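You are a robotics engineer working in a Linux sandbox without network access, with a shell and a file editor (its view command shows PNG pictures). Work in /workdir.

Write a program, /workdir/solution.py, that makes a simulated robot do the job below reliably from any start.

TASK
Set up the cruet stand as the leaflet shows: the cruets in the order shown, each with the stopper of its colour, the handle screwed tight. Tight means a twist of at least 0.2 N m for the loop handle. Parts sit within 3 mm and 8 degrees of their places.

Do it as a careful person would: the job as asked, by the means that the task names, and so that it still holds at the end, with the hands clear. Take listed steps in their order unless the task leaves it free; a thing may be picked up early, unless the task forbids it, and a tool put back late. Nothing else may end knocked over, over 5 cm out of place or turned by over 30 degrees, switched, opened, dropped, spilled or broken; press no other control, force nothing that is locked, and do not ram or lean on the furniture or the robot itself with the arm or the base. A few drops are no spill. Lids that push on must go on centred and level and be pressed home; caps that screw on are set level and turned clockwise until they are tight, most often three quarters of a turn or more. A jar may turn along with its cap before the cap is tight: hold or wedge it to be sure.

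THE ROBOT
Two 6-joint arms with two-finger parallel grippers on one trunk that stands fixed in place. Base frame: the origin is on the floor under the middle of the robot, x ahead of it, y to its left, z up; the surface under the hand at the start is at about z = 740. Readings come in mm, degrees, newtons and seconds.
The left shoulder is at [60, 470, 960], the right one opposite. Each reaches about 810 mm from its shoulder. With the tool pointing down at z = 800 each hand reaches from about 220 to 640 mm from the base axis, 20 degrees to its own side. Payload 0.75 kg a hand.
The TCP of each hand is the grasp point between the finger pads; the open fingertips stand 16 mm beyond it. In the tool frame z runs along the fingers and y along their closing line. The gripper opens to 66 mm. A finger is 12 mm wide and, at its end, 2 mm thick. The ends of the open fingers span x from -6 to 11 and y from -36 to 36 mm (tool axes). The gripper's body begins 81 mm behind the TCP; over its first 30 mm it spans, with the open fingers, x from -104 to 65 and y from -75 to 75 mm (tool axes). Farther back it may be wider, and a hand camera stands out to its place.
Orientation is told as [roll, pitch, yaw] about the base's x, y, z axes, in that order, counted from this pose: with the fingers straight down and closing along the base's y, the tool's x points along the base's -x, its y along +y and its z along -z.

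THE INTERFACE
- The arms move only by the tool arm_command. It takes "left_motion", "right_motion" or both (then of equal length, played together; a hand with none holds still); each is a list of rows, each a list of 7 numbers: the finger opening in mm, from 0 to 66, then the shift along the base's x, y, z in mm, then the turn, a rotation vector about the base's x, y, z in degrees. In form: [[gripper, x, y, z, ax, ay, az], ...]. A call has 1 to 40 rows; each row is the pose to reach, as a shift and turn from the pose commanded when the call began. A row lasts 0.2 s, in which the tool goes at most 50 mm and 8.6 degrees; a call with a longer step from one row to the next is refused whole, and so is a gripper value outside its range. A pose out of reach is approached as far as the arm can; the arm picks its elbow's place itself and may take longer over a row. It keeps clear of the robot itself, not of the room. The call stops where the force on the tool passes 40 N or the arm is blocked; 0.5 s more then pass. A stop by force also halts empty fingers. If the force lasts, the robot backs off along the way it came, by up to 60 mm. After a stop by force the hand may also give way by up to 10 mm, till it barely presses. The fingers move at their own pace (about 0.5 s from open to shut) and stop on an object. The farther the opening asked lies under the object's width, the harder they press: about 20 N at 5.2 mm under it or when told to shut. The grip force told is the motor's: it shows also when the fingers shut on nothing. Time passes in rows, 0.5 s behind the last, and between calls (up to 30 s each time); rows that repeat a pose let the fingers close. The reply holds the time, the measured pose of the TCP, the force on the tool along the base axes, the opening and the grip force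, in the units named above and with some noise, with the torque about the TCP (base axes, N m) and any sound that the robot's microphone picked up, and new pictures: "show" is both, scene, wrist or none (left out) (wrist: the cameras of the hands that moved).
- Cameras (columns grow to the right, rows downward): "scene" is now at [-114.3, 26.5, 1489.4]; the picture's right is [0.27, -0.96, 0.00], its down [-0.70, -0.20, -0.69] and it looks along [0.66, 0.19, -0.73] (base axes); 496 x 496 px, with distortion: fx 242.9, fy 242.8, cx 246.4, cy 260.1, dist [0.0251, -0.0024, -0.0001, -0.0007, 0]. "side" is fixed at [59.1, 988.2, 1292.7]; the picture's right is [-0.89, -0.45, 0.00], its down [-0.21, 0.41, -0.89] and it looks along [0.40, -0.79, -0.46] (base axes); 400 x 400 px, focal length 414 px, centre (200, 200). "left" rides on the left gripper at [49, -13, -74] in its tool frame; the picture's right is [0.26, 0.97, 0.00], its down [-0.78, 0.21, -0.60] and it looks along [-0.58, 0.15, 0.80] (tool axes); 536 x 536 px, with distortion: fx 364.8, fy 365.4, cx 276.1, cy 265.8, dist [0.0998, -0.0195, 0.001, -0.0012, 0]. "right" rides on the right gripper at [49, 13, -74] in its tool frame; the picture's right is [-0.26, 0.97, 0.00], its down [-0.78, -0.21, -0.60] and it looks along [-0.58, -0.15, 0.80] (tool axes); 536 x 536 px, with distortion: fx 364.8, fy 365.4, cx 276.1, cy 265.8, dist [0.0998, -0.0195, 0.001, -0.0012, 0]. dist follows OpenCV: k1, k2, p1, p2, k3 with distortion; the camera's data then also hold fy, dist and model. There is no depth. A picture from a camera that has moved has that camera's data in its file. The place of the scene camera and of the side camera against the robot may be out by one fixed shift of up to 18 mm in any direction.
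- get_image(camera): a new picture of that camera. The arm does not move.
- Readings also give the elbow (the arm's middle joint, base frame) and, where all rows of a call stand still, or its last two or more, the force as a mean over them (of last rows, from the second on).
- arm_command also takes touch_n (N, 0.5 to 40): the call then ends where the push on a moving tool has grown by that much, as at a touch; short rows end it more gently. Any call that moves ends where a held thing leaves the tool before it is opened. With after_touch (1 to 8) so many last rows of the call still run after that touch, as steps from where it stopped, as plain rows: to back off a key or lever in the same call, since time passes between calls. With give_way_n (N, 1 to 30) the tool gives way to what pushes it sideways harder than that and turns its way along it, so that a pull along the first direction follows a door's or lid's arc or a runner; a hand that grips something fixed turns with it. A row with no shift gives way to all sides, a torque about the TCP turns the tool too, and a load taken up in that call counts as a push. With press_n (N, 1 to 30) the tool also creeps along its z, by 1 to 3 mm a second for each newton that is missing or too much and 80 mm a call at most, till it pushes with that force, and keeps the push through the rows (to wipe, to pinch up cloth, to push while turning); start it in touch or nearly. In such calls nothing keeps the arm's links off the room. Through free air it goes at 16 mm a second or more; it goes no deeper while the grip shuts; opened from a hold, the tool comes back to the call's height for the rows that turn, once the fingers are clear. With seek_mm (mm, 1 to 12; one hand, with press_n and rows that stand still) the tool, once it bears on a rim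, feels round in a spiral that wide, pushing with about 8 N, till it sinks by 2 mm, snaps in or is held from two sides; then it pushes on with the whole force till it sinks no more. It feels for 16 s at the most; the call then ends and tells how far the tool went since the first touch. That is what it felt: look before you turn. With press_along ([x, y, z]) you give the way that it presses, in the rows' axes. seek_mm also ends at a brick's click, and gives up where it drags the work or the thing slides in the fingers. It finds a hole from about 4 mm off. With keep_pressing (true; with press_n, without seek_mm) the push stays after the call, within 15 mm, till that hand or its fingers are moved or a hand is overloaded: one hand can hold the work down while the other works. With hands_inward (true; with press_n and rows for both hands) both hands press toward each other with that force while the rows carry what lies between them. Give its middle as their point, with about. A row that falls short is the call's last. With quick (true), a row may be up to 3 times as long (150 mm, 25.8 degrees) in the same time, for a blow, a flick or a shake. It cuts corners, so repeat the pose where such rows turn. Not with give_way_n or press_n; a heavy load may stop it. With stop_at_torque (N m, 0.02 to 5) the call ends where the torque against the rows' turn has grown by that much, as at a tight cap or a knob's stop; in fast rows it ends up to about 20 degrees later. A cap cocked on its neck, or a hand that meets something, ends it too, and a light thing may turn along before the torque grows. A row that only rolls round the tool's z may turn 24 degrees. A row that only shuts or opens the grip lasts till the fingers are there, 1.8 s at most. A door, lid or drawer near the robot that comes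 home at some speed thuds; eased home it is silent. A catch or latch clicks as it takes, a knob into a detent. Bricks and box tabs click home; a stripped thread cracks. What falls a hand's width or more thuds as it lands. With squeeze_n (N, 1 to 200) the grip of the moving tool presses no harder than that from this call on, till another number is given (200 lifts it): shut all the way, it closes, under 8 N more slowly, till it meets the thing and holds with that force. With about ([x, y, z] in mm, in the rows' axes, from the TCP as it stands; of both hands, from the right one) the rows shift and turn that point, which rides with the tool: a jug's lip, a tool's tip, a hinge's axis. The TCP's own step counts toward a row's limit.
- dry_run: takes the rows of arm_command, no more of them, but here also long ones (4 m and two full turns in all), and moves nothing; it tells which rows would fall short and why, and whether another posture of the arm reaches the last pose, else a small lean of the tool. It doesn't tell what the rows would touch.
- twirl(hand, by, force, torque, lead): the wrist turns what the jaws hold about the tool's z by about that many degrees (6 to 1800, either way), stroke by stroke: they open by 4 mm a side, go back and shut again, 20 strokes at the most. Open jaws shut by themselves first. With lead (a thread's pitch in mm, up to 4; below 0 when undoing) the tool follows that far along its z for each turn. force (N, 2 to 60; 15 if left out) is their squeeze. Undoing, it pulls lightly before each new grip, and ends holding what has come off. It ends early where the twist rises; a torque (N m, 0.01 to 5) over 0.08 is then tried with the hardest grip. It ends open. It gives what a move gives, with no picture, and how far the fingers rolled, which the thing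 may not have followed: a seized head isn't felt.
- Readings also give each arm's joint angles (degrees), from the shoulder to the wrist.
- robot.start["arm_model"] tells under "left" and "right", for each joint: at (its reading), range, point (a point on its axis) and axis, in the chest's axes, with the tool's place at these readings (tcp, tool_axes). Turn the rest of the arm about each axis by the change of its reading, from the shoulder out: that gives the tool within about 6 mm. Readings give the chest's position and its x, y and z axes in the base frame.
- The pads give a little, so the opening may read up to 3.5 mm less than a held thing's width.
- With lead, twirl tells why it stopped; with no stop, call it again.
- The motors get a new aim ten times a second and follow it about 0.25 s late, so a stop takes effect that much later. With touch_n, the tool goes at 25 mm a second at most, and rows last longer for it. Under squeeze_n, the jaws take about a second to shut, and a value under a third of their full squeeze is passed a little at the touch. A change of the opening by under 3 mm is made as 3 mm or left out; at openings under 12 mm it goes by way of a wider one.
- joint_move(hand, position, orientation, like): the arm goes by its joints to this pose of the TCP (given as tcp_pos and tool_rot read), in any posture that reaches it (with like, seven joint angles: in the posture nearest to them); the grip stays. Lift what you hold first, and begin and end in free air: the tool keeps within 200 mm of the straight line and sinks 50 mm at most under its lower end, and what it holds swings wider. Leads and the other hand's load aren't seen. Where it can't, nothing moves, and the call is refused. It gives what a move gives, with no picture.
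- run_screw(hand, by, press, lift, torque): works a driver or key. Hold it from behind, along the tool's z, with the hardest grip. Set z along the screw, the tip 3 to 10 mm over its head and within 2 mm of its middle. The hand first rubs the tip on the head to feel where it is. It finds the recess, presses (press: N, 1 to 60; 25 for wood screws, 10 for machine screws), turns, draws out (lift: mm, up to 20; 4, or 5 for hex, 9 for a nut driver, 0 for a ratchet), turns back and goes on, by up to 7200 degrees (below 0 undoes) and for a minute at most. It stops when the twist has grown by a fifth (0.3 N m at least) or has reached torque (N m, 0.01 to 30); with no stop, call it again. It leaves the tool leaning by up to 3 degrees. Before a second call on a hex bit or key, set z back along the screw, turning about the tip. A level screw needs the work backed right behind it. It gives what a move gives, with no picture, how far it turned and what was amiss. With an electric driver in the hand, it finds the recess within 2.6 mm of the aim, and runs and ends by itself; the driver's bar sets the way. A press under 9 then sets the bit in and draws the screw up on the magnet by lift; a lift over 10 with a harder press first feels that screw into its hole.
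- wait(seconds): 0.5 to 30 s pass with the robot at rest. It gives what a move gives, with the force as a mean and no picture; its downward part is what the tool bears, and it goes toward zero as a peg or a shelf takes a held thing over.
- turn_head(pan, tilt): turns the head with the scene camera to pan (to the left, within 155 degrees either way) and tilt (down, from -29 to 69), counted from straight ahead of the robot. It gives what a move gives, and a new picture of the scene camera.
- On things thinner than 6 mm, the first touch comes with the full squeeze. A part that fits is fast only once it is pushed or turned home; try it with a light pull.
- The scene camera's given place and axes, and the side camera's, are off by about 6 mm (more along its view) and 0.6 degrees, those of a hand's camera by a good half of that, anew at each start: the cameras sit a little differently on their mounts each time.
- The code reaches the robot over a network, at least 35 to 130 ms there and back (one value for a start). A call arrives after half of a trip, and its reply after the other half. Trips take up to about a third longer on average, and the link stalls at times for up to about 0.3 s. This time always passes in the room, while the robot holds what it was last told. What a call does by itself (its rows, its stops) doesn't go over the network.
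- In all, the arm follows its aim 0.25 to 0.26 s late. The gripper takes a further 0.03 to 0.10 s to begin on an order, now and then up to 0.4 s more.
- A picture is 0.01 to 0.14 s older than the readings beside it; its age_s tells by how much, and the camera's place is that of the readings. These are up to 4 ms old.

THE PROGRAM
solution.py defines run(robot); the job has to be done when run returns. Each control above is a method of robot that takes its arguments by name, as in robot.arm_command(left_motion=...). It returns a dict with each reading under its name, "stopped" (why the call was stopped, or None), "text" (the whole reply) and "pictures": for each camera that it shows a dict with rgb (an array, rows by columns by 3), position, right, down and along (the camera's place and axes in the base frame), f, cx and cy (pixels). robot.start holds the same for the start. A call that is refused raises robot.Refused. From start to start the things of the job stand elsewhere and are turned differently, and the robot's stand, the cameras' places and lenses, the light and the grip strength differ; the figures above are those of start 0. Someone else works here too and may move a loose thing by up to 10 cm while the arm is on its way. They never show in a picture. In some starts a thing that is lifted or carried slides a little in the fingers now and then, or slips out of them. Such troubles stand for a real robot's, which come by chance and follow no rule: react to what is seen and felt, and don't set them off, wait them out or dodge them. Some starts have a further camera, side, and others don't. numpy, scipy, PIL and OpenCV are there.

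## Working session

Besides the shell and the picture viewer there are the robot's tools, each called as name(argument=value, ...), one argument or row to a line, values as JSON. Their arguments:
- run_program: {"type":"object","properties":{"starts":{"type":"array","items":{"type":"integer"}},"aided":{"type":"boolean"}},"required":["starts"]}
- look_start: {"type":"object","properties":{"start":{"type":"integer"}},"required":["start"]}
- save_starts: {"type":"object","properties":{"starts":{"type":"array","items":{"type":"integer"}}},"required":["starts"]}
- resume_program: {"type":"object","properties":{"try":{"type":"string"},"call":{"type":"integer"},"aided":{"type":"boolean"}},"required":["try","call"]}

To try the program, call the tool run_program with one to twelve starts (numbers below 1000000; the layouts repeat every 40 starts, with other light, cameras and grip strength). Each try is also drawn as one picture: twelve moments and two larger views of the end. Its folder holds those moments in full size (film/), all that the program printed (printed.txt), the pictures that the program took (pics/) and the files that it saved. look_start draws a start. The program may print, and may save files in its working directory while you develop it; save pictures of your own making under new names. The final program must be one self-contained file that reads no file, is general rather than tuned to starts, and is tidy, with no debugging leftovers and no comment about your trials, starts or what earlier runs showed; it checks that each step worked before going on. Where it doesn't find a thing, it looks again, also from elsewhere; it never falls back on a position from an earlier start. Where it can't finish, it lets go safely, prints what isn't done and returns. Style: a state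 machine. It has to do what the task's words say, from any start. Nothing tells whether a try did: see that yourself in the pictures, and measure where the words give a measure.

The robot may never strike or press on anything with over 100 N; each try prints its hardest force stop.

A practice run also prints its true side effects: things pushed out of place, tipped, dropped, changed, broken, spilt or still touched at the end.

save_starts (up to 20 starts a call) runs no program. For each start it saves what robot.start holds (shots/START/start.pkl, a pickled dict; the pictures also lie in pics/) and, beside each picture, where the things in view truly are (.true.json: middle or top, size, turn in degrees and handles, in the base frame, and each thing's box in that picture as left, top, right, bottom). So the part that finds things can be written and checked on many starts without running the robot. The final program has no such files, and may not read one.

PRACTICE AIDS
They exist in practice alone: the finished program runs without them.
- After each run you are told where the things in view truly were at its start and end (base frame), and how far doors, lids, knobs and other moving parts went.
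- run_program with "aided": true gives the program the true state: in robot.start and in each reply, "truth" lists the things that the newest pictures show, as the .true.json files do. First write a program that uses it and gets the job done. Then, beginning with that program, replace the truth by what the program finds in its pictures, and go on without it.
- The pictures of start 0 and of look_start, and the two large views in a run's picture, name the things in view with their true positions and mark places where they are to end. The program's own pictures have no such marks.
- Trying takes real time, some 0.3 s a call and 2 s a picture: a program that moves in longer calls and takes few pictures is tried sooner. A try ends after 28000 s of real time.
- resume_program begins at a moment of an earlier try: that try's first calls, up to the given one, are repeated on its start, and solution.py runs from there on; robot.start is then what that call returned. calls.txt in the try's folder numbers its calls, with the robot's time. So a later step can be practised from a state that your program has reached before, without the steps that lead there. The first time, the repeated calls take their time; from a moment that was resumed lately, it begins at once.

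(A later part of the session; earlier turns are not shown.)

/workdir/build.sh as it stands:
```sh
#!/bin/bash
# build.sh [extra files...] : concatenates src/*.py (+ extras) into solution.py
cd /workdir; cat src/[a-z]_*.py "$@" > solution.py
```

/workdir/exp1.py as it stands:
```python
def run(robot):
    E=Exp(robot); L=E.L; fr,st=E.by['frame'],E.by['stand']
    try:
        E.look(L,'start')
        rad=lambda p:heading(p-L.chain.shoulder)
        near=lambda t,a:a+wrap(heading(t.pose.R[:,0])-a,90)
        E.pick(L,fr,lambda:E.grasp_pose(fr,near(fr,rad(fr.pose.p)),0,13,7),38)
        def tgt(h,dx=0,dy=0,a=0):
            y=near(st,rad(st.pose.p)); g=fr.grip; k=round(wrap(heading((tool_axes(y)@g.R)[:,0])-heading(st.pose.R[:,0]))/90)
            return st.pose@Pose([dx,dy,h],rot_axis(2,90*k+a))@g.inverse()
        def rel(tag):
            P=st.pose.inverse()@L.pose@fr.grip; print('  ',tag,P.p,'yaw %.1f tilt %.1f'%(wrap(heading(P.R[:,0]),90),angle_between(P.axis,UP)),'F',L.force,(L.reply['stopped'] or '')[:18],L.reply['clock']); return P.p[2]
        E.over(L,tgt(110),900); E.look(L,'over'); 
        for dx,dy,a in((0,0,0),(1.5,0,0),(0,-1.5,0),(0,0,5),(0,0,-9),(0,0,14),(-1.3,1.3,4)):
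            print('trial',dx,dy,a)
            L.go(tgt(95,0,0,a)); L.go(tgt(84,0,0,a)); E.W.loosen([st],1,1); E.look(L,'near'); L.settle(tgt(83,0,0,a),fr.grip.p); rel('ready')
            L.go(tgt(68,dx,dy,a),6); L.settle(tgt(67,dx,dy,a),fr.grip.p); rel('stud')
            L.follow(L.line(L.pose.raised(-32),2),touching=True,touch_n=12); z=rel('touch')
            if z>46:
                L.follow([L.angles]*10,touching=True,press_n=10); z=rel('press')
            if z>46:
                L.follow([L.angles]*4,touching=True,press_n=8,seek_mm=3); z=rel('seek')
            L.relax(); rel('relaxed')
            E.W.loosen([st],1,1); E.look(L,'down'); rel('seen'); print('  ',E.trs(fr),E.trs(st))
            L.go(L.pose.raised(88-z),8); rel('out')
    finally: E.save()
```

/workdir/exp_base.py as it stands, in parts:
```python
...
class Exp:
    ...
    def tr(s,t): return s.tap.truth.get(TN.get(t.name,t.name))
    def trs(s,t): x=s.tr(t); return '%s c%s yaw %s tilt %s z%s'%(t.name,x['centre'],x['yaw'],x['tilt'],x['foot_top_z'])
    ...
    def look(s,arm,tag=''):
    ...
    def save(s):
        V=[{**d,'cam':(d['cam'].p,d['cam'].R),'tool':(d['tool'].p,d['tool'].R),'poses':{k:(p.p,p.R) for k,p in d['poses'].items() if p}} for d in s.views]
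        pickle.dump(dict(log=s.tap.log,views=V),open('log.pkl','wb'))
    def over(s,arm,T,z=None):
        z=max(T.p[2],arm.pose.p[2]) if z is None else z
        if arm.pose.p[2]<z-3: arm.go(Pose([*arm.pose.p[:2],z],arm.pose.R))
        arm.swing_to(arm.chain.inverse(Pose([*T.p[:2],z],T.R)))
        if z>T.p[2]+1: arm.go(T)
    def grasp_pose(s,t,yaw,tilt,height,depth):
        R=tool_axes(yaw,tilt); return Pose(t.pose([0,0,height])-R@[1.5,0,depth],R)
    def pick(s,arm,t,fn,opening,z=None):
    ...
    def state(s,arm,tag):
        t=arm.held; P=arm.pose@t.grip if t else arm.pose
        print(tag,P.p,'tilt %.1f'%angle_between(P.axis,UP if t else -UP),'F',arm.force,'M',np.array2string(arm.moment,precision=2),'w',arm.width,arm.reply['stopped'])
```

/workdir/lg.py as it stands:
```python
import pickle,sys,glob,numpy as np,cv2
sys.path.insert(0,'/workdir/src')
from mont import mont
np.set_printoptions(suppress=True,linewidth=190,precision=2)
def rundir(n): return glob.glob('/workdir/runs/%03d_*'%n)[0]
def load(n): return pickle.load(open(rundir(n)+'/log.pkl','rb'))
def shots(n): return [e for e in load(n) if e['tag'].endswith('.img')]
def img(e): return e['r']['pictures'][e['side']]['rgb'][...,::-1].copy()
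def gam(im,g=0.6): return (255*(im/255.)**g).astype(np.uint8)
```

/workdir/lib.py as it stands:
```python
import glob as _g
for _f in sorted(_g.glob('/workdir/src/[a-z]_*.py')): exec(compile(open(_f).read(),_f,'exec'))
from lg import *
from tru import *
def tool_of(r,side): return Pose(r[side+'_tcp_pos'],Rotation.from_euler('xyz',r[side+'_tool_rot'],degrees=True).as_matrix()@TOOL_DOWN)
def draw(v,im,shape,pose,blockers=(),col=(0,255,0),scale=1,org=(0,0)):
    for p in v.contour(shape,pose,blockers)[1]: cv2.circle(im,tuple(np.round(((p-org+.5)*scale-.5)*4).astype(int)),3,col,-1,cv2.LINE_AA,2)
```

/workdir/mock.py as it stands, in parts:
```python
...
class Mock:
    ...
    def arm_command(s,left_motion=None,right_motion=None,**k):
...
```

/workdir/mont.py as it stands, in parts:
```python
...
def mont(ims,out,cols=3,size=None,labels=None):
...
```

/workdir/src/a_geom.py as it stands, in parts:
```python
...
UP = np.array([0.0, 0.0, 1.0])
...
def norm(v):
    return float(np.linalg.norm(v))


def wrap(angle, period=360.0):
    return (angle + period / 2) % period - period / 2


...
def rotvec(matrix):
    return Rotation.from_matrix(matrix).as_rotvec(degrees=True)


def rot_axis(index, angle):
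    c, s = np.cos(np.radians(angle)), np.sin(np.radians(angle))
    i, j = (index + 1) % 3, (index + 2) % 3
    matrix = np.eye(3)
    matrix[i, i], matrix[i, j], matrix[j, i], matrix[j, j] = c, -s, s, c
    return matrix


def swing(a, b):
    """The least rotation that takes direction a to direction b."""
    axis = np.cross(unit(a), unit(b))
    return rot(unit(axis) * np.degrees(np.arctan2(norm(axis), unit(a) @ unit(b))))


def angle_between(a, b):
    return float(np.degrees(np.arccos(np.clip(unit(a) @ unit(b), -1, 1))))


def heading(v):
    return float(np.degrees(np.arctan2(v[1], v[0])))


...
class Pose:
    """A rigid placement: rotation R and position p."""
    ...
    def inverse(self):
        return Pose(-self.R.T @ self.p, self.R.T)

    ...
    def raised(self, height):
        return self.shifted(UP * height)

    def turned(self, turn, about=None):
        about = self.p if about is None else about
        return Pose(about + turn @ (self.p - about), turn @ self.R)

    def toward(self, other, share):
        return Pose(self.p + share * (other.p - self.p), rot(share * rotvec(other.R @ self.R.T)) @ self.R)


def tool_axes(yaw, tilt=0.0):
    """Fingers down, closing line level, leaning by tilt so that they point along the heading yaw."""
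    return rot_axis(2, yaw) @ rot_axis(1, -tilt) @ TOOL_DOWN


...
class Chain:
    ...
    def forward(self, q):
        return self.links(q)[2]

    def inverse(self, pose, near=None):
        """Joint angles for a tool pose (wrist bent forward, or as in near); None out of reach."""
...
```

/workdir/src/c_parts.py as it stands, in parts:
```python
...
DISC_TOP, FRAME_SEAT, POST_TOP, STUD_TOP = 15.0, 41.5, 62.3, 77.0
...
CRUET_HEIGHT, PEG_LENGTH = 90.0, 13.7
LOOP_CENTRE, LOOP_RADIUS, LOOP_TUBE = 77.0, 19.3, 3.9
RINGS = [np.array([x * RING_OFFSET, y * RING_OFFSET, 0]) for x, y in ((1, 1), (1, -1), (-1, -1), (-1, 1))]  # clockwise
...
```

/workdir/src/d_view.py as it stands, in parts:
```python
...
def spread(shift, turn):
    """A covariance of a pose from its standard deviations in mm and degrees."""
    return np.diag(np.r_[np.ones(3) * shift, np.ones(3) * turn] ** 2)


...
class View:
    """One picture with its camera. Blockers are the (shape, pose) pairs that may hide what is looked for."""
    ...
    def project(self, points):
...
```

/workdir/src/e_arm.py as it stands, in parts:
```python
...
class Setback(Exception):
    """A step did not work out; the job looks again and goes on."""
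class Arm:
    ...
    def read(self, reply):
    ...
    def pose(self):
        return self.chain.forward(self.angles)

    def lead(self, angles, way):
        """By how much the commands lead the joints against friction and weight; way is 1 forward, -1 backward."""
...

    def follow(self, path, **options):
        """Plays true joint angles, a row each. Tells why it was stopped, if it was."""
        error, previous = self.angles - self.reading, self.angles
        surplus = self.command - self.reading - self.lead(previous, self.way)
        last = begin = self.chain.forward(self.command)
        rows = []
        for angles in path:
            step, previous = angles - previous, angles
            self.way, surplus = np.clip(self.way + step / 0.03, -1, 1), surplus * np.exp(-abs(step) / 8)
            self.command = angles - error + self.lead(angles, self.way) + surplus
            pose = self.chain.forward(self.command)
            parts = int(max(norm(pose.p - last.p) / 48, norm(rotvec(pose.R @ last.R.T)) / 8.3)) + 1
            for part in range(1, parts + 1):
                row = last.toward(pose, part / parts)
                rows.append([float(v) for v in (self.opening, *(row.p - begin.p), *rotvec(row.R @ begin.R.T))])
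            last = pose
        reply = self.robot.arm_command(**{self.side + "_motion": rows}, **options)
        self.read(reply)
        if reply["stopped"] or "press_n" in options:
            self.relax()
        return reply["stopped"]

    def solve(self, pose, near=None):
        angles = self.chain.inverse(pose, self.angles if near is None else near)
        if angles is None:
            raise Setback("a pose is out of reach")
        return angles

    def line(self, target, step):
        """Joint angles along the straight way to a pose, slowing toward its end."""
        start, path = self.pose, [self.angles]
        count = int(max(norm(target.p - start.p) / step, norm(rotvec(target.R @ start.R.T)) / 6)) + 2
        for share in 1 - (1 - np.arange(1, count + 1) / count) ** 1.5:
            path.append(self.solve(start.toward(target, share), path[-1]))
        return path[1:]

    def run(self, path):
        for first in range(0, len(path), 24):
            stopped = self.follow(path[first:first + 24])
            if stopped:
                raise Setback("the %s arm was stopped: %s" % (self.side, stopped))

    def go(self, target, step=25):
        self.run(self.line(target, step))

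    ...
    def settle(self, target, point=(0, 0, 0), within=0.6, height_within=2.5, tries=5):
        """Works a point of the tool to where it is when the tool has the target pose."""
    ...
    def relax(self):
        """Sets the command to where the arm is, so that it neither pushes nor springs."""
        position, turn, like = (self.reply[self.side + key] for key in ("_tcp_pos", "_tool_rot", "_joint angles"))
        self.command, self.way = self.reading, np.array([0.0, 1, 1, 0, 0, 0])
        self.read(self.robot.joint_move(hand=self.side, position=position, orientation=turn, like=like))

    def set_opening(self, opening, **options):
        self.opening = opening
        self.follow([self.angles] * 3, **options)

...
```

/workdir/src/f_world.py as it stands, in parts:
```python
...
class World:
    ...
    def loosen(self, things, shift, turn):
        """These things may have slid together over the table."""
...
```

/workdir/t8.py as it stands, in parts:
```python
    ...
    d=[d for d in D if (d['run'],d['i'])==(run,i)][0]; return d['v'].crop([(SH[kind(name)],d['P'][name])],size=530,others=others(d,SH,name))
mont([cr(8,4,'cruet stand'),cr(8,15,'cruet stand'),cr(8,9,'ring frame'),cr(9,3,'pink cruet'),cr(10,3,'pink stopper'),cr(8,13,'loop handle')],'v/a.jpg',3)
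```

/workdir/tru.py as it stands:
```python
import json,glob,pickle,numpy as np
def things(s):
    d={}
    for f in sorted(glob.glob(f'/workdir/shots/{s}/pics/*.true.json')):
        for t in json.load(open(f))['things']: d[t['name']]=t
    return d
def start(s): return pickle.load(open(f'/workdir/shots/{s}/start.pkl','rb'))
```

View /workdir/runs/013_start2/film.png

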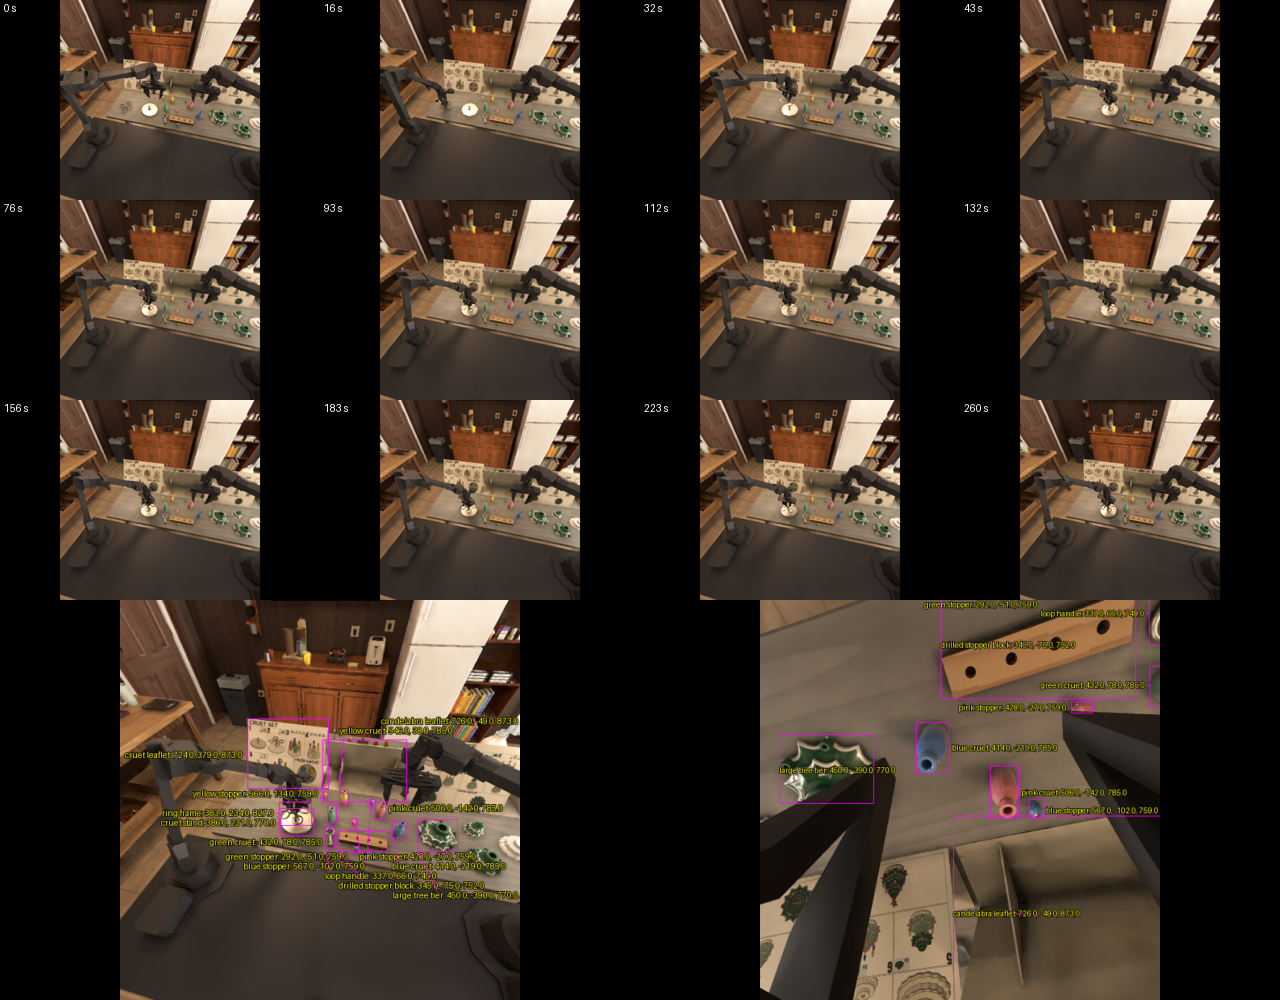

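```bash
cd /workdir && python3 - <<'E'
from lib import *
ims=[]
for s in range(40):
    S=start(s)
    if 'side' in S['pictures'] and len(ims)<6:
        v=View(S['pictures']['side']); T=tool_of(S,'left'); c=v.project(T([0,0,-90]))
        if not (60<c[0]<340 and 60<c[1]<340): continue
        sc=4; o=(c-60).astype(int)
        im=cv2.resize(gam(v.rgb[o[1]:o[1]+120,o[0]:o[0]+120,::-1].copy(),.5),None,fx=sc,fy=sc,interpolation=cv2.INTER_CUBIC)
        for z in(-81,-111):
            P=v.project(T([[65,75,z],[65,-75,z],[-104,-75,z],[-104,75,z]]))
            cv2.polylines(im,[((P-o+.5)*sc).astype(np.int32)],True,(0,255,0),1)
        for p in([0,0,0],[49,-13,-74]): cv2.circle(im,tuple(((v.project(T(p))-o+.5)*sc).astype(int)),3,(0,0,255),-1)
        ims.append(im)
mont(ims,'v/a.jpg',3)
E
```

```text
(no output)
```

View /workdir/v/a.jpg

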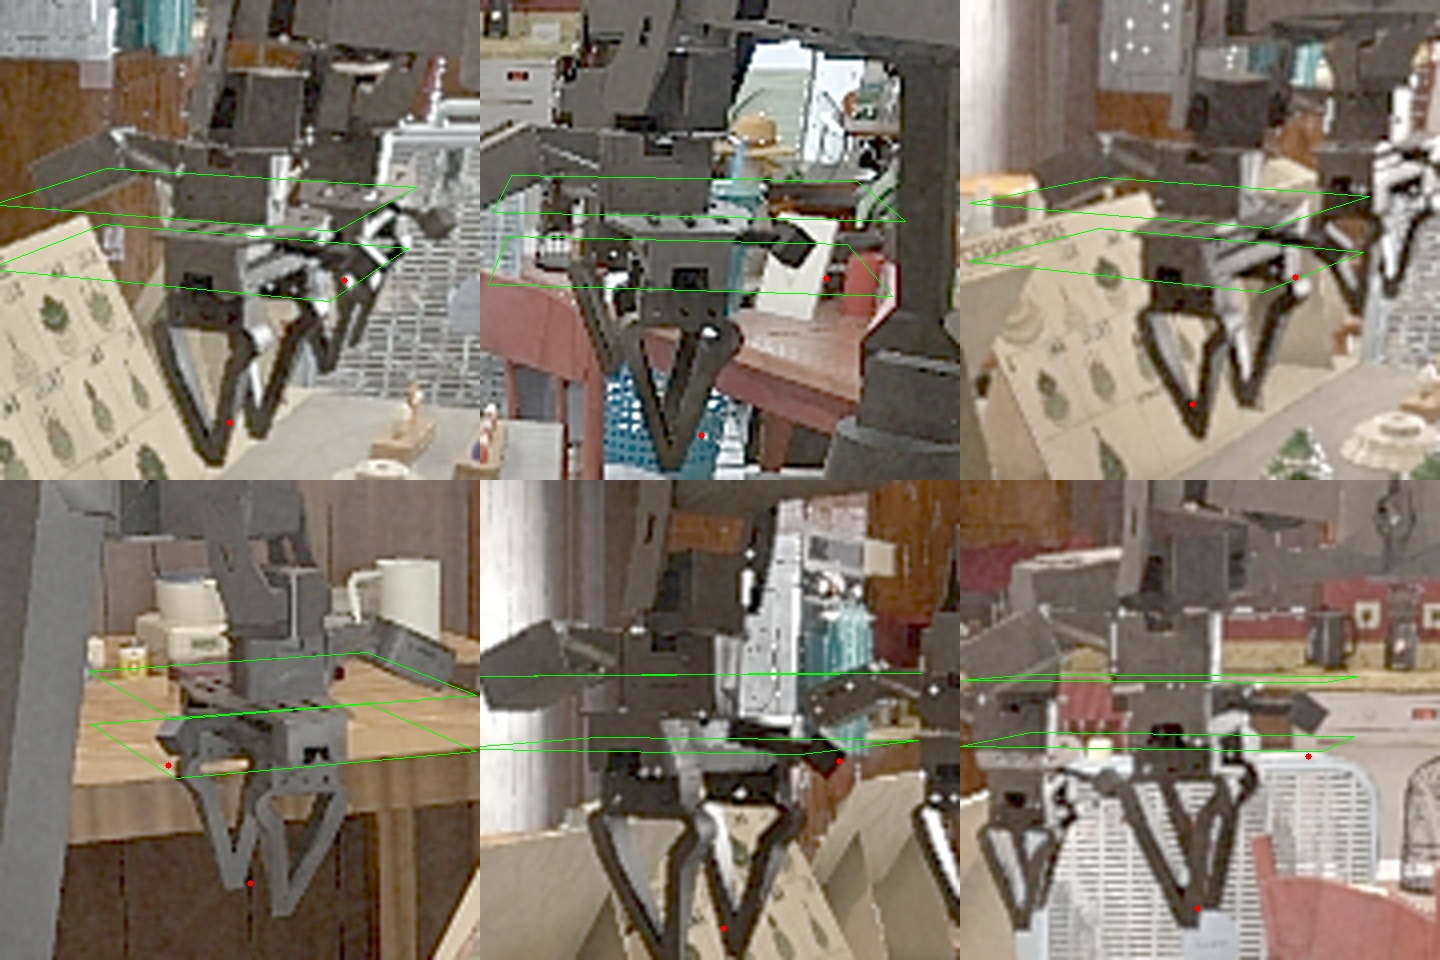

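```bash
cd /workdir && sed -i 's/touching=True,//g' exp1.py && cat > exp3.py <<'E'
def run(robot):
    E=Exp(robot); L=E.L; fr,st,hd=E.by['frame'],E.by['stand'],E.by['handle']
    rad=lambda p:heading(p-L.chain.shoulder)
    near=lambda t,a:a+wrap(heading(t.pose.R[:,0])-a,90)
    def release(t,opening,lift=60):
        t.pose=L.pose@t.grip; E.W.put(t,t.pose,spread(2,2)); L.held=None; L.set_opening(opening); L.go(L.pose.raised(lift),12); E.look(L,'released'); print('  ',E.trs(t),'est',t.pose.p)
    def put(t,goal,opening,z=900):
        T=lambda h:goal.raised(h)@t.grip.inverse()
        E.over(L,T(40),z); E.look(L,'above'); L.settle(T(15),t.grip.p,height_within=8); L.follow(L.line(T(-6),3),touch_n=8); E.state(L,'down'); E.look(L,'down'); E.state(L,'seen'); release(t,opening)
    def insert(t,target,entry,opening,press=8,hold=[]):
        T=lambda h:target().raised(h)@t.grip.inverse()
        def rel(tag):
            P=target().inverse()@L.pose@t.grip; print('  ',tag,P.p,'yaw %.1f tilt %.1f'%(heading(P.R[:,0]),angle_between(P.axis,UP)),'F',L.force,L.reply['clock']); return P.p[2]
        E.over(L,T(entry+35),930); E.look(L,'over'); L.go(T(entry+12)); E.look(L,'near'); L.settle(T(entry+10),t.grip.p,height_within=4); rel('ready')
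        L.go(T(entry+4),4); L.settle(T(entry+3),t.grip.p); rel('entry')
        s=L.follow(L.line(T(-6),2.5),touch_n=10); z=rel('touch %s'%(s or '')[:20])
        L.follow([L.angles]*8,press_n=press,press_along=[0,0,-1]); z=rel('press')
        if z>3.5:
            L.follow([L.angles]*4,press_n=8,seek_mm=3,press_along=[0,0,-1]); z=rel('seek')
        E.W.loosen([x for x in E.things if x.seated and x.pose],1,1); E.look(L,'in'); rel('seen'); print('  ',E.trs(t),E.trs(st)); t.seated=True
        if opening: release(t,opening)
    try:
        E.look(L,'start')
        E.pick(L,st,lambda:E.grasp_pose(st,rad(st.pose.p),0,30,8),44)
        P=L.pose@st.grip; put(st,Pose([513,281,740],swing(P.axis,UP)@P.R),44,L.pose.p[2]); st.seated=True
        E.pick(L,fr,lambda:E.grasp_pose(fr,near(fr,rad(fr.pose.p)),0,13,7),38,900)
        k=round(wrap(heading((tool_axes(near(st,rad(st.pose.p)))@fr.grip.R)[:,0])-heading(st.pose.R[:,0]))/90)
        insert(fr,lambda:st.pose@Pose([0,0,FRAME_SEAT],rot_axis(2,90*k)),POST_TOP-FRAME_SEAT+15,38)
        def upright(t,p):
            R=tool_axes(rad(p),getattr(t,'tilt',0))@t.grip.R; return Pose(p,swing(R[:,2],UP)@R)
        for c,ring in(('pink',3),('yellow',1)):
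            t=E.by[c+' cruet']; t.tilt=8; E.pick(L,t,lambda:E.grasp_pose(t,rad(t.pose.p),8,79,10),40,950)
            insert(t,lambda:upright(t,fr.pose(RINGS[ring])*[1,1,0]+[0,0,st.pose.p[2]+DISC_TOP]),35,40)
        t=E.by['pink stopper']; t.tilt=15; E.pick(L,t,lambda:E.grasp_pose(t,rad(t.pose.p),15,26,10),40,950)
        insert(t,lambda:upright(t,E.by['pink cruet'].pose([0,0,CRUET_HEIGHT-PEG_LENGTH])),PEG_LENGTH,36,15)
        E.pick(L,hd,lambda:E.grasp_pose(hd,heading(-hd.pose.axis),0,42,10),36,950)
        P=L.pose@hd.grip; R=rot_axis(2,180-heading(P.axis))@P.R; put(hd,Pose([440,440,753.8],R),36,900)
        for tilt in(50,60,70,-50,-60,-70):
            R=tool_axes(0 if tilt>0 else 0,tilt); p=[500 if tilt>0 else 400,560,850]
            E.over(L,Pose(p,R),900); s=L.follow(L.line(Pose([*p[:2],738],R),4),touch_n=12); print('probe',tilt,L.pose.p,np.degrees(np.arcsin(L.pose.R[2,0])),L.force,L.moment*100,s); L.go(L.pose.raised(60))
    finally: E.save()
E
./build.sh exp_base.py exp3.py && python3 mock.py 29 | tail -40
```

```text
call 287 left out of reach [492. 561. 746.] [ -20.   41.  132.  158.   52. -177.]
call 287 left out of reach [492. 561. 744.] [ -20.   41.  132.  158.   52. -177.]
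call 287 left out of reach [492. 561. 742.] [ -20.   42.  132.  158.   53. -177.]
call 287 left out of reach [492. 561. 740.] [ -20.   42.  132.  158.   53. -178.]
call 287 left out of reach [492. 561. 738.] [ -20.   42.  132.  158.   53. -178.]
call 287 left out of reach [492. 561. 737.] [ -20.   43.  131.  158.   53. -178.]
call 287 left out of reach [492. 561. 736.] [ -20.   43.  131.  158.   53. -178.]
probe 60 [502.8 562.5 786.9] -60.719709155249845 [-0.3 -1.   0.2] [-3.  0.  0.] None
call 291 left out of reach [497. 569. 865.] [ -20.   22.  139.  158.   52. -175.]
call 291 left out of reach [497. 569. 862.] [ -20.   22.  139.  158.   52. -175.]
call 291 left out of reach [497. 569. 858.] [ -20.   23.  139.  158.   53. -176.]
call 291 left out of reach [497. 568. 854.] [ -20.   24.  139.  158.   54. -176.]
call 291 left out of reach [497. 568. 851.] [ -20.   25.  139.  158.   54. -176.]
call 291 left out of reach [497. 568. 847.] [ -20.   26.  138.  158.   55. -177.]
call 291 left out of reach [497. 568. 843.] [ -20.   27.  138.  158.   56. -177.]
call 291 left out of reach [497. 568. 839.] [ -20.   27.  138.  159.   56. -177.]
call 291 left out of reach [497. 568. 836.] [ -20.   28.  138.  159.   57. -177.]
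call 291 left out of reach [497. 568. 832.] [ -20.   29.  138.  159.   58. -178.]
call 291 left out of reach [497. 567. 828.] [ -20.   30.  138.  159.   58. -178.]
call 291 left out of reach [497. 567. 825.] [ -20.   31.  137.  159.   59. -178.]
call 291 left out of reach [497. 567. 821.] [ -20.   31.  137.  159.   59. -178.]
call 291 left out of reach [497. 567. 818.] [ -20.   32.  137.  159.   60. -178.]
call 291 left out of reach [497. 567. 815.] [ -20.   33.  137.  159.   60. -178.]
call 291 left out of reach [497. 567. 812.] [ -20.   34.  137.  159.   61. -179.]
call 291 left out of reach [497. 566. 808.] [ -20.   34.  137.  159.   61. -179.]
call 291 left out of reach [497. 566. 805.] [ -20.   35.  136.  159.   61. -179.]
call 291 left out of reach [497. 566. 803.] [ -20.   36.  136.  159.   62. -179.]
call 291 left out of reach [497. 566. 800.] [ -20.   36.  136.  159.   62. -179.]
call 291 left out of reach [497. 566. 797.] [ -20.   37.  136.  159.   63. -179.]
call 291 left out of reach [497. 566. 795.] [ -20.   37.  136.  159.   63. -179.]
call 291 left out of reach [497. 566. 793.] [ -20.   38.  136.  159.   63. -179.]
call 291 left out of reach [497. 566. 791.] [ -20.   38.  135.  159.   63. -180.]
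call 291 left out of reach [497. 566. 789.] [ -20.   39.  135.  159.   64. -180.]
call 291 left out of reach [497. 566. 787.] [ -20.   39.  135.  160.   64. -180.]
call 291 left out of reach [497. 565. 786.] [ -20.   39.  135.  160.   64. -180.]
call 291 left out of reach [497. 565. 785.] [ -20.   40.  135.  160.   64. -180.]
call 291 left out of reach [497. 565. 784.] [ -20.   40.  135.  160.   64. -180.]
probe 70 [506.1 570.6 875.7] -71.98691019110504 [-0.3 -1.   0.2] [-3.  0.  0.] None
call 293 left out of reach [ 404.  555. 1025.] [-11.  27.  68.  -5. 127. -20.]
call 293 left out of reach [ 401.  564. 1027.] [-11.  28.  67.  -9. 129. -19.]Traceback (most recent call last):
  File "/workdir/mock.py", line 29, in <module>
    g=runpy.run_path('/workdir/solution.py'); os.makedirs('/tmp/mock',exist_ok=True); os.chdir('/tmp/mock'); m=Mock(int(sys.argv[1])); g['run'](m); print('ok',m.n,'calls',m.pics,'pics')
                                                                                                                                       ~~~~~~~~^^^
  File "/workdir/solution.py", line 857, in run
    E.over(L,Pose(p,R),900); s=L.follow(L.line(Pose([*p[:2],738],R),4),touch_n=12); print('probe',tilt,L.pose.p,np.degrees(np.arcsin(L.pose.R[2,0])),L.force,L.moment*100,s); L.go(L.pose.raised(60))
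                               ~~~~~~~~^^^^^^^^^^^^^^^^^^^^^^^^^^^^^^^^^^^^^^^^^^^
  File "/workdir/solution.py", line 579, in follow
    reply = self.robot.arm_command(**{self.side + "_motion": rows}, **options)
  File "/workdir/solution.py", line 754, in f
    r=getattr(s.robot,n)(**k); s.log.append(dict(call=n,k=k,r=r,tag=s.tag))
  File "/workdir/mock.py", line 20, in arm_command
    assert len(m)<=40,len(m); P0=s.st[h][0]
           ^^^^^^^^^^
AssertionError: 57
```

```bash
cd /workdir && python3 - <<'E'
s=open('src/e_arm.py').read()
a=s.index("    def follow("); b=s.index("    def solve(")
s=s[:a]+'''    def follow(self, path, **options):
        """Plays true joint angles, a row each. Tells why it was stopped, if it was."""
        error, previous = self.angles - self.reading, self.angles
        surplus = self.command - self.reading - self.lead(previous, self.way)
        poses = [self.chain.forward(self.command)]
        for angles in path:
            step, previous = angles - previous, angles
            self.way, surplus = np.clip(self.way + step / 0.03, -1, 1), surplus * np.exp(-abs(step) / 8)
            self.command = angles - error + self.lead(angles, self.way) + surplus
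            last, pose = poses[-1], self.chain.forward(self.command)
            parts = int(max(norm(pose.p - last.p) / 48, norm(rotvec(pose.R @ last.R.T)) / 8.3)) + 1
            poses += [last.toward(pose, part / parts) for part in range(1, parts + 1)]
        for first in range(0, len(poses) - 1, 40):
            rows = [[float(v) for v in (self.opening, *(pose.p - poses[first].p), *rotvec(pose.R @ poses[first].R.T))]
                    for pose in poses[first + 1:first + 41]]
            self.read(self.robot.arm_command(**{self.side + "_motion": rows}, **options))
            if self.reply["stopped"]:
                break
        stopped = self.reply["stopped"]
        if stopped or "press_n" in options:
            self.relax()
        return stopped

'''+s[b:]
s=s.replace('''        for first in range(0, len(path), 24):
            stopped = self.follow(path[first:first + 24])
            if stopped:
                raise Setback("the %s arm was stopped: %s" % (self.side, stopped))''','''        stopped = self.follow(path)
        if stopped:
            raise Setback("the %s arm was stopped: %s" % (self.side, stopped))''')
open('src/e_arm.py','w').write(s)
s=open('exp3.py').read()
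a=s.index("        E.pick(L,hd,"); b=s.index("        for tilt in(50"); c=s.index("    finally")
s=s[:a]+s[b:c].replace("R=tool_axes(0 if tilt>0 else 0,tilt); p=[500 if tilt>0 else 400,560,850]","R=tool_axes(-90 if tilt>0 else 90,tilt); p=[440,430,850]")+s[a:b]+s[c:]
open('exp3.py','w').write(s)
E
./build.sh exp_base.py exp3.py && python3 mock.py 29 | cut -c1-150 | tail -30
```

```text
   entry [ 4.8  0.7 13.5] yaw -0.3 tilt 0.7 F [-0.3 -1.   0.2] 0.0
   touch  [-1.2 -1.8 -5.6] yaw 0.3 tilt 0.2 F [-0.3 -1.   0.2] 0.0
   press [-1.2 -1.8 -5.6] yaw 0.3 tilt 0.2 F [-0.3 -1.   0.2] 0.0
  in held 0.18/0.78 d[-0.4  0.5  0.6  0.4 -0.8  0. ]; stand? 0.04 9; pink cruet? 0.13 9; green stopper? 0.10 9
   seen [-0.8 -2.3 -5. ] yaw 0.4 tilt 1.0 F [-0.3 -1.   0.2] 0.0
   pink stopper c[347.0, 110.0, 759.0] yaw 145.0 tilt 0 z[740.0, 778.0] stand c[483.0, 226.0, 778.0] yaw 32.0 tilt 0 z[740.0, 817.0]
moved: released pink stopper c[347.0, 110.0, 759.0] yaw 145.0 tilt 0 z[740.0, 778.0]
  released stand? 0.06 9; pink stopper? 0.03 9; yellow cruet? 0.08 9; green cruet? 0.05 9; blue cruet? 0.02 9
   pink stopper c[347.0, 110.0, 759.0] yaw 145.0 tilt 0 z[740.0, 778.0] est [347. 110. 740.]
probe 50 [445.3 433.7 739.3] -49.63450603994021 [-0.3 -1.   0.2] [-3.  0.  0.] None
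probe 60 [442.4 432.2 738.4] -59.74203262809336 [-0.3 -1.   0.2] [-3.  0.  0.] None
probe 70 [442.6 432.  738.4] -69.70975329699571 [-0.3 -1.   0.2] [-3.  0.  0.] None
probe -50 [444.9 429.7 739.3] 49.628900415774375 [-0.3 -1.   0.2] [-3.  0.  0.] None
probe -60 [442.4 432.9 738.4] 59.74203594181792 [-0.3 -1.   0.2] [-3.  0.  0.] None
probe -70 [442.6 431.9 738.4] 69.70975384064936 [-0.3 -1.   0.2] [-3.  0.  0.] None
  hover90 stand? 0.11 9; handle? 0.04 9; pink cruet? 0.10 9
  hover35 handle? 0.07 9; stand? 0.05 9
  at handle? 0.09 9
pick handle miss [4.1 3.5 1.9] [-0.7 -0.4  0.4]
 width 0.0 0.0
  lifted held 0.11/0.31 d[-1.  -1.  -0.9  0.2 -0.7 -0.4]; pink cruet? 0.18 9
  handle c[304.0, 231.0, 749.0] yaw -114.0 tilt 96 z[730.0, 768.0] est [350.3 203.6 805.7] 97.89015147420949
  above held 0.12/0.29 d[-0.3 -0.9 -0.5 -0.8 -0.2  0.8]; frame? 0.08 9
down [436.9 438.5 746.5] tilt 97.7 F [-0.3 -1.   0.2] M [-0.03  0.    0.  ] w 0.0 None
  down held 0.09/0.28 d[ 0.1 -0.2  0.1  0.2  0.7  0.4]
seen [437.1 438.7 746. ] tilt 97.0 F [-0.3 -1.   0.2] M [-0.03  0.    0.  ] w 0.0 None
moved: released handle c[304.0, 231.0, 749.0] yaw -114.0 tilt 96 z[730.0, 768.0]
  released frame? 0.08 9
   handle c[304.0, 231.0, 749.0] yaw -114.0 tilt 96 z[730.0, 768.0] est [349.9 210.6 754.3]
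ok 310 calls 0 pics
```

```bash
cd /workdir && python3 - <<'E'
s=open('exp3.py').read()
c=s.index("    finally")
s=s[:c]+'''        E.pick(L,hd,lambda:E.grasp_pose(hd,heading(-hd.pose.axis),45,42,10),36,900)
        L.go(L.pose.raised(50)); P=L.pose@hd.grip; goal=Pose([420,440,740],swing(P.axis,UP)@P.R); put(hd,goal,36,900); print(E.trs(hd))
        yaw=lambda:rad(hd.pose.p)+wrap(heading(hd.pose.R[:,1])-rad(hd.pose.p),180)
        E.pick(L,hd,lambda:E.grasp_pose(hd,yaw(),0,LOOP_CENTRE,10),62,950)
        R=tool_axes(rad(st.pose.p)+90)@hd.grip.R; R=swing(R[:,2],UP)@R
        insert(hd,lambda:Pose(st.pose([0,0,63.5]),R),13.5,None,6)
        for stroke in range(4):
            P=L.pose; ax=st.pose.p
            for part in range(3):
                P=L.pose; path=[L.angles]
                for a in range(6,61,6): path.append(L.solve(P.turned(rot_axis(2,-a),(P@hd.grip).p),path[-1]))
                s=L.follow(path[1:],press_n=5,stop_at_torque=0.3,show='wrist'); print('turn',heading(L.pose.R[:,0]),(L.pose@hd.grip).p,L.force,L.moment*100,s,L.reply['clock'],E.trs(hd),E.tr(st)['yaw'],E.tr(st)['centre'])
                if s: break
            if s: break
            L.set_opening(62); P=L.pose; path=[L.angles]
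            for a in range(12,181,12): path.append(L.solve(P.turned(rot_axis(2,a),(P@hd.grip).p),path[-1]))
            L.run(path[1:]); L.set_opening(0); print('regrip',L.width)
        L.set_opening(62); L.go(L.pose.raised(60)); L.held=None; E.look(L,'end')
'''+s[c:]
open('exp3.py','w').write(s)
E
./build.sh exp_base.py exp3.py && python3 mock.py 29 | cut -c1-150 | grep -v '?' | tail -30
```

```text
call 328 left out of reach [303. 228. 765.] [  57.   25.  148. -145.   39.  175.]
call 328 left out of reach [303. 228. 765.] [  57.   25.  148. -145.   39.  175.]
call 329 left out of reach [303. 228. 766.] [  57.   25.  148. -145.   39.  175.]
call 329 left out of reach [303. 228. 766.] [  57.   25.  148. -145.   39.  175.]
call 330 left out of reach [303. 228. 766.] [  57.   25.  148. -145.   39.  175.]
call 330 left out of reach [303. 228. 766.] [  57.   25.  148. -145.   39.  175.]
call 331 left out of reach [303. 227. 766.] [  57.   25.  148. -145.   39.  175.]
call 331 left out of reach [303. 227. 766.] [  57.   25.  148. -145.   39.  175.]
call 332 left out of reach [303. 227. 767.] [  57.   25.  148. -145.   39.  175.]
call 332 left out of reach [303. 227. 767.] [  57.   25.  148. -145.   39.  175.]
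pick handle miss [10.4  1.5  3.9] [-0.5 -0.4  0.1]
 width 0.0 0.0
  handle c[304.0, 231.0, 749.0] yaw -114.0 tilt 96 z[730.0, 768.0] est [359.8 193.7 835.8] 98.79798705242742
  above held 0.08/0.45 d[-0.4 -0.1 -0.5  0.5  1.   0.8]
down [415.6 440.7 739. ] tilt 0.7 F [-0.3 -1.   0.2] M [-0.03  0.    0.  ] w 0.0 None
  down held 0.09/0.44 d[ 0.2  0.   0.2  0.1 -0.5 -0. ]
seen [416.2 440.8 739.2] tilt 0.6 F [-0.3 -1.   0.2] M [-0.03  0.    0.  ] w 0.0 None
moved: released handle c[304.0, 231.0, 749.0] yaw -114.0 tilt 96 z[730.0, 768.0]
   handle c[304.0, 231.0, 749.0] yaw -114.0 tilt 96 z[730.0, 768.0] est [349.9 210.6 754.3]
handle c[304.0, 231.0, 749.0] yaw -114.0 tilt 96 z[730.0, 768.0]
pick handle miss [6.3 4.1 5.3] [-0.6 -0.6 -0.2]
 width 0.0 0.0
  handle c[304.0, 231.0, 749.0] yaw -114.0 tilt 96 z[730.0, 768.0] est [356.9 194.9 832.3] 99.61671139169738
   ready [ 2.9 -1.1 27.7] yaw -1.3 tilt 2.0 F [-0.3 -1.   0.2] 0.0
   entry [ 2.9 -1.  19. ] yaw 0.2 tilt 1.8 F [-0.3 -1.   0.2] 0.0
   touch  [-1.9  3.9  9.6] yaw -0.5 tilt 1.7 F [-0.3 -1.   0.2] 0.0
   press [-1.9  3.9  9.6] yaw -0.5 tilt 1.7 F [-0.3 -1.   0.2] 0.0
   seek [-1.9  3.9  9.6] yaw -0.5 tilt 1.7 F [-0.3 -1.   0.2] 0.0
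   seen [-1.9  2.8  9.7] yaw -0.2 tilt 1.7 F [-0.3 -1.   0.2] 0.0
   handle c[304.0, 231.0, 749.0] yaw -114.0 tilt 96 z[730.0, 768.0] stand c[483.0, 226.0, 778.0] yaw 32.0 tilt 0 z[740.0, 817.0]Traceback (most recent call last):
  File "/workdir/mock.py", line 29, in <module>
    g=runpy.run_path('/workdir/solution.py'); os.makedirs('/tmp/mock',exist_ok=True); os.chdir('/tmp/mock'); m=Mock(int(sys.argv[1])); g['run'](m); print('ok',m.n,'calls',m.pics,'pics')
                                                                                                                                       ~~~~~~~~^^^
  File "/workdir/solution.py", line 868, in run
    for a in range(6,61,6): path.append(L.solve(P.turned(rot_axis(2,-a),(P@hd.grip).p),path[-1]))
                                        ~~~~~~~^^^^^^^^^^^^^^^^^^^^^^^^^^^^^^^^^^^^^^^^^^^^^^^^^
  File "/workdir/solution.py", line 589, in solve
    raise Setback("a pose is out of reach")
<run_path>.Setback: a pose is out of reach
```

run_program(
  starts=[29],
  aided=true,
)

```text
start 29: the program crashed; ended at 176 s after 149 calls; force stops 0; side effects: none; picture: runs/015_start29/film.png
truly, at the start (base frame, mm): cruet stand middle [483.0, 226.0, 778.0], turned 32.0 degrees; ring frame middle [435.0, 435.0, 751.0], turned -85.0 degrees; pink cruet middle [322.0, 175.0, 785.0], turned 61.0 degrees; pink stopper middle [347.0, 110.0, 759.0], turned 145.0 degrees; green cruet middle [524.0, 40.0, 785.0], turned -179.0 degrees; green stopper middle [293.0, 87.0, 759.0], turned 139.0 degrees; yellow cruet middle [408.0, 82.0, 785.0], turned 171.0 degrees; yellow stopper middle [306.0, -201.0, 759.0], turned -143.0 degrees; blue cruet middle [508.0, -21.0, 785.0], turned -9.0 degrees; blue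 stopper middle [463.0, -197.0, 759.0], turned -126.0 degrees; loop handle middle [304.0, 231.0, 749.0], turned -114.0 degrees; drilled stopper block middle [345.0, -25.0, 752.0], turned -90.0 degrees; cruet leaflet middle [724.0, 429.0, 873.0], turned -90.0 degrees; large tree tier middle [450.0, -340.0, 770.0], turned -79.0 degrees; candelabra leaflet middle [726.0, 1.0, 873.0], turned 90.0 degrees
truly, at the end (base frame, mm): cruet stand middle [514.0, 281.0, 778.0], turned 27.0 degrees; ring frame middle [514.0, 281.0, 793.0], turned -153.0 degrees; pink cruet middle [558.0, 267.0, 801.0], turned 89.0 degrees; pink stopper middle [347.0, 110.0, 759.0], turned 145.0 degrees; green cruet middle [524.0, 40.0, 785.0], turned -179.0 degrees; green stopper middle [293.0, 87.0, 759.0], turned 139.0 degrees; yellow cruet middle [408.0, 82.0, 785.0], turned 171.0 degrees; yellow stopper middle [306.0, -201.0, 759.0], turned -143.0 degrees; blue cruet middle [508.0, -21.0, 785.0], turned -9.0 degrees; blue stopper middle [463.0, -197.0, 759.0], turned -126.0 degrees; loop handle middle [304.0, 231.0, 749.0], turned -114.0 degrees; drilled stopper block middle [345.0, -25.0, 752.0], turned -90.0 degrees; candelabra leaflet middle [726.0, 1.0, 873.0], turned 90.0 degrees; large tree tier middle [450.0, -340.0, 770.0], turned -79.0 degrees
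-0.1 -0.   0.1 -0.  -0.   0. ]
  near held 0.48/0.84 d[ 0.1 -0.  -0.1 -0.   0.   0. ]
   ready [ 1.5 -2.8 46.6] yaw -0.1 tilt 0.5 F [-4.   1.9 -0.1] 105.8
   entry [-0.4 -0.4 38.3] yaw 0.2 tilt 0.4 F [ 0.6 -0.2  1.2] 108.8
   touch stopped in row 19 (l [-0.2  0.9  1.7] yaw -0.3 tilt 0.3 F [ 1.7 -0.2  2.5] 114.1
   press [-0.7 -1.7  1.4] yaw -0.2 tilt 0.4 F [-1.1  1.4  7.7] 117.0
  in held 0.47/0.72 d[-1.3  0.4  0.3  0.6  2.2  0. ]
   seen [0.1 1.6 1.8] yaw -0.2 tilt 2.0 F [-0.2  0.1  8. ] 117.8
   pink cruet c[559.0, 266.0, 801.0] yaw 89.0 tilt 2 z[756.0, 847.0] stand c[514.0, 281.0, 778.0] yaw 27.0 tilt 0 z[740.0, 817.0]
   pink cruet c[558.0, 267.0, 801.0] yaw 89.0 tilt 0 z[756.0, 846.0] est [557.2 267.  757.6]
pick yellow cruet miss [ 34.2 -26.6 104.7] [-1.1 -1.3  2.3]
 width 0.0 19.5
  lifted held 0.06/0.40 d[-2.5  0.1 -0.6  0.3  3.4  0.1]
  yellow cruet c[408.0, 82.0, 785.0] yaw 171.0 tilt 0 z[740.0, 830.0] est [422.5  82.8 777. ] 3.9316370927288857
  over held 0.03/0.41 d[-0.6 -1.6  0.4 -1.2  0.6  0.1]
  near held 0.07/0.42 d[ 0.3  1.2 -0.2  2.9 -0.2 -0.2]
   ready [ 90.9 193.   25. ] yaw -25.5 tilt 5.0 F [ -4.4  22.5 -15.4] 161.6
   entry [  9.8 268.1  73.6] yaw -28.6 tilt 7.8 F [-5.   3.6  1.8] 173.5
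Traceback (most recent call last):
  File "solution.py", line 850, in run
    insert(t,lambda:upright(t,fr.pose(RINGS[ring])*[1,1,0]+[0,0,st.pose.p[2]+DISC_TOP]),35,40)
    ~~~~~~^^^^^^^^^^^^^^^^^^^^^^^^^^^^^^^^^^^^^^^^^^^^^^^^^^^^^^^^^^^^^^^^^^^^^^^^^^^^^^^^^^^^
  File "solution.py", line 833, in insert
    s=L.follow(L.line(T(-6),2.5),touch_n=10); z=rel('touch %s'%(s or '')[:20])
  File "solution.py", line 583, in follow
    self.relax()
    ~~~~~~~~~~^^
  File "solution.py", line 641, in relax
    self.read(self.robot.joint_move(hand=self.side, position=position, orientation=turn, like=like))
              ~~~~~~~~~~~~~~~~~~~~~^^^^^^^^^^^^^^^^^^^^^^^^^^^^^^^^^^^^^^^^^^^^^^^^^^^^^^^^^^^^^^^^
  File "solution.py", line 754, in f
    r=getattr(s.robot,n)(**k); s.log.append(dict(call=n,k=k,r=r,tag=s.tag))
Refused: it found no way there; nothing moved
```

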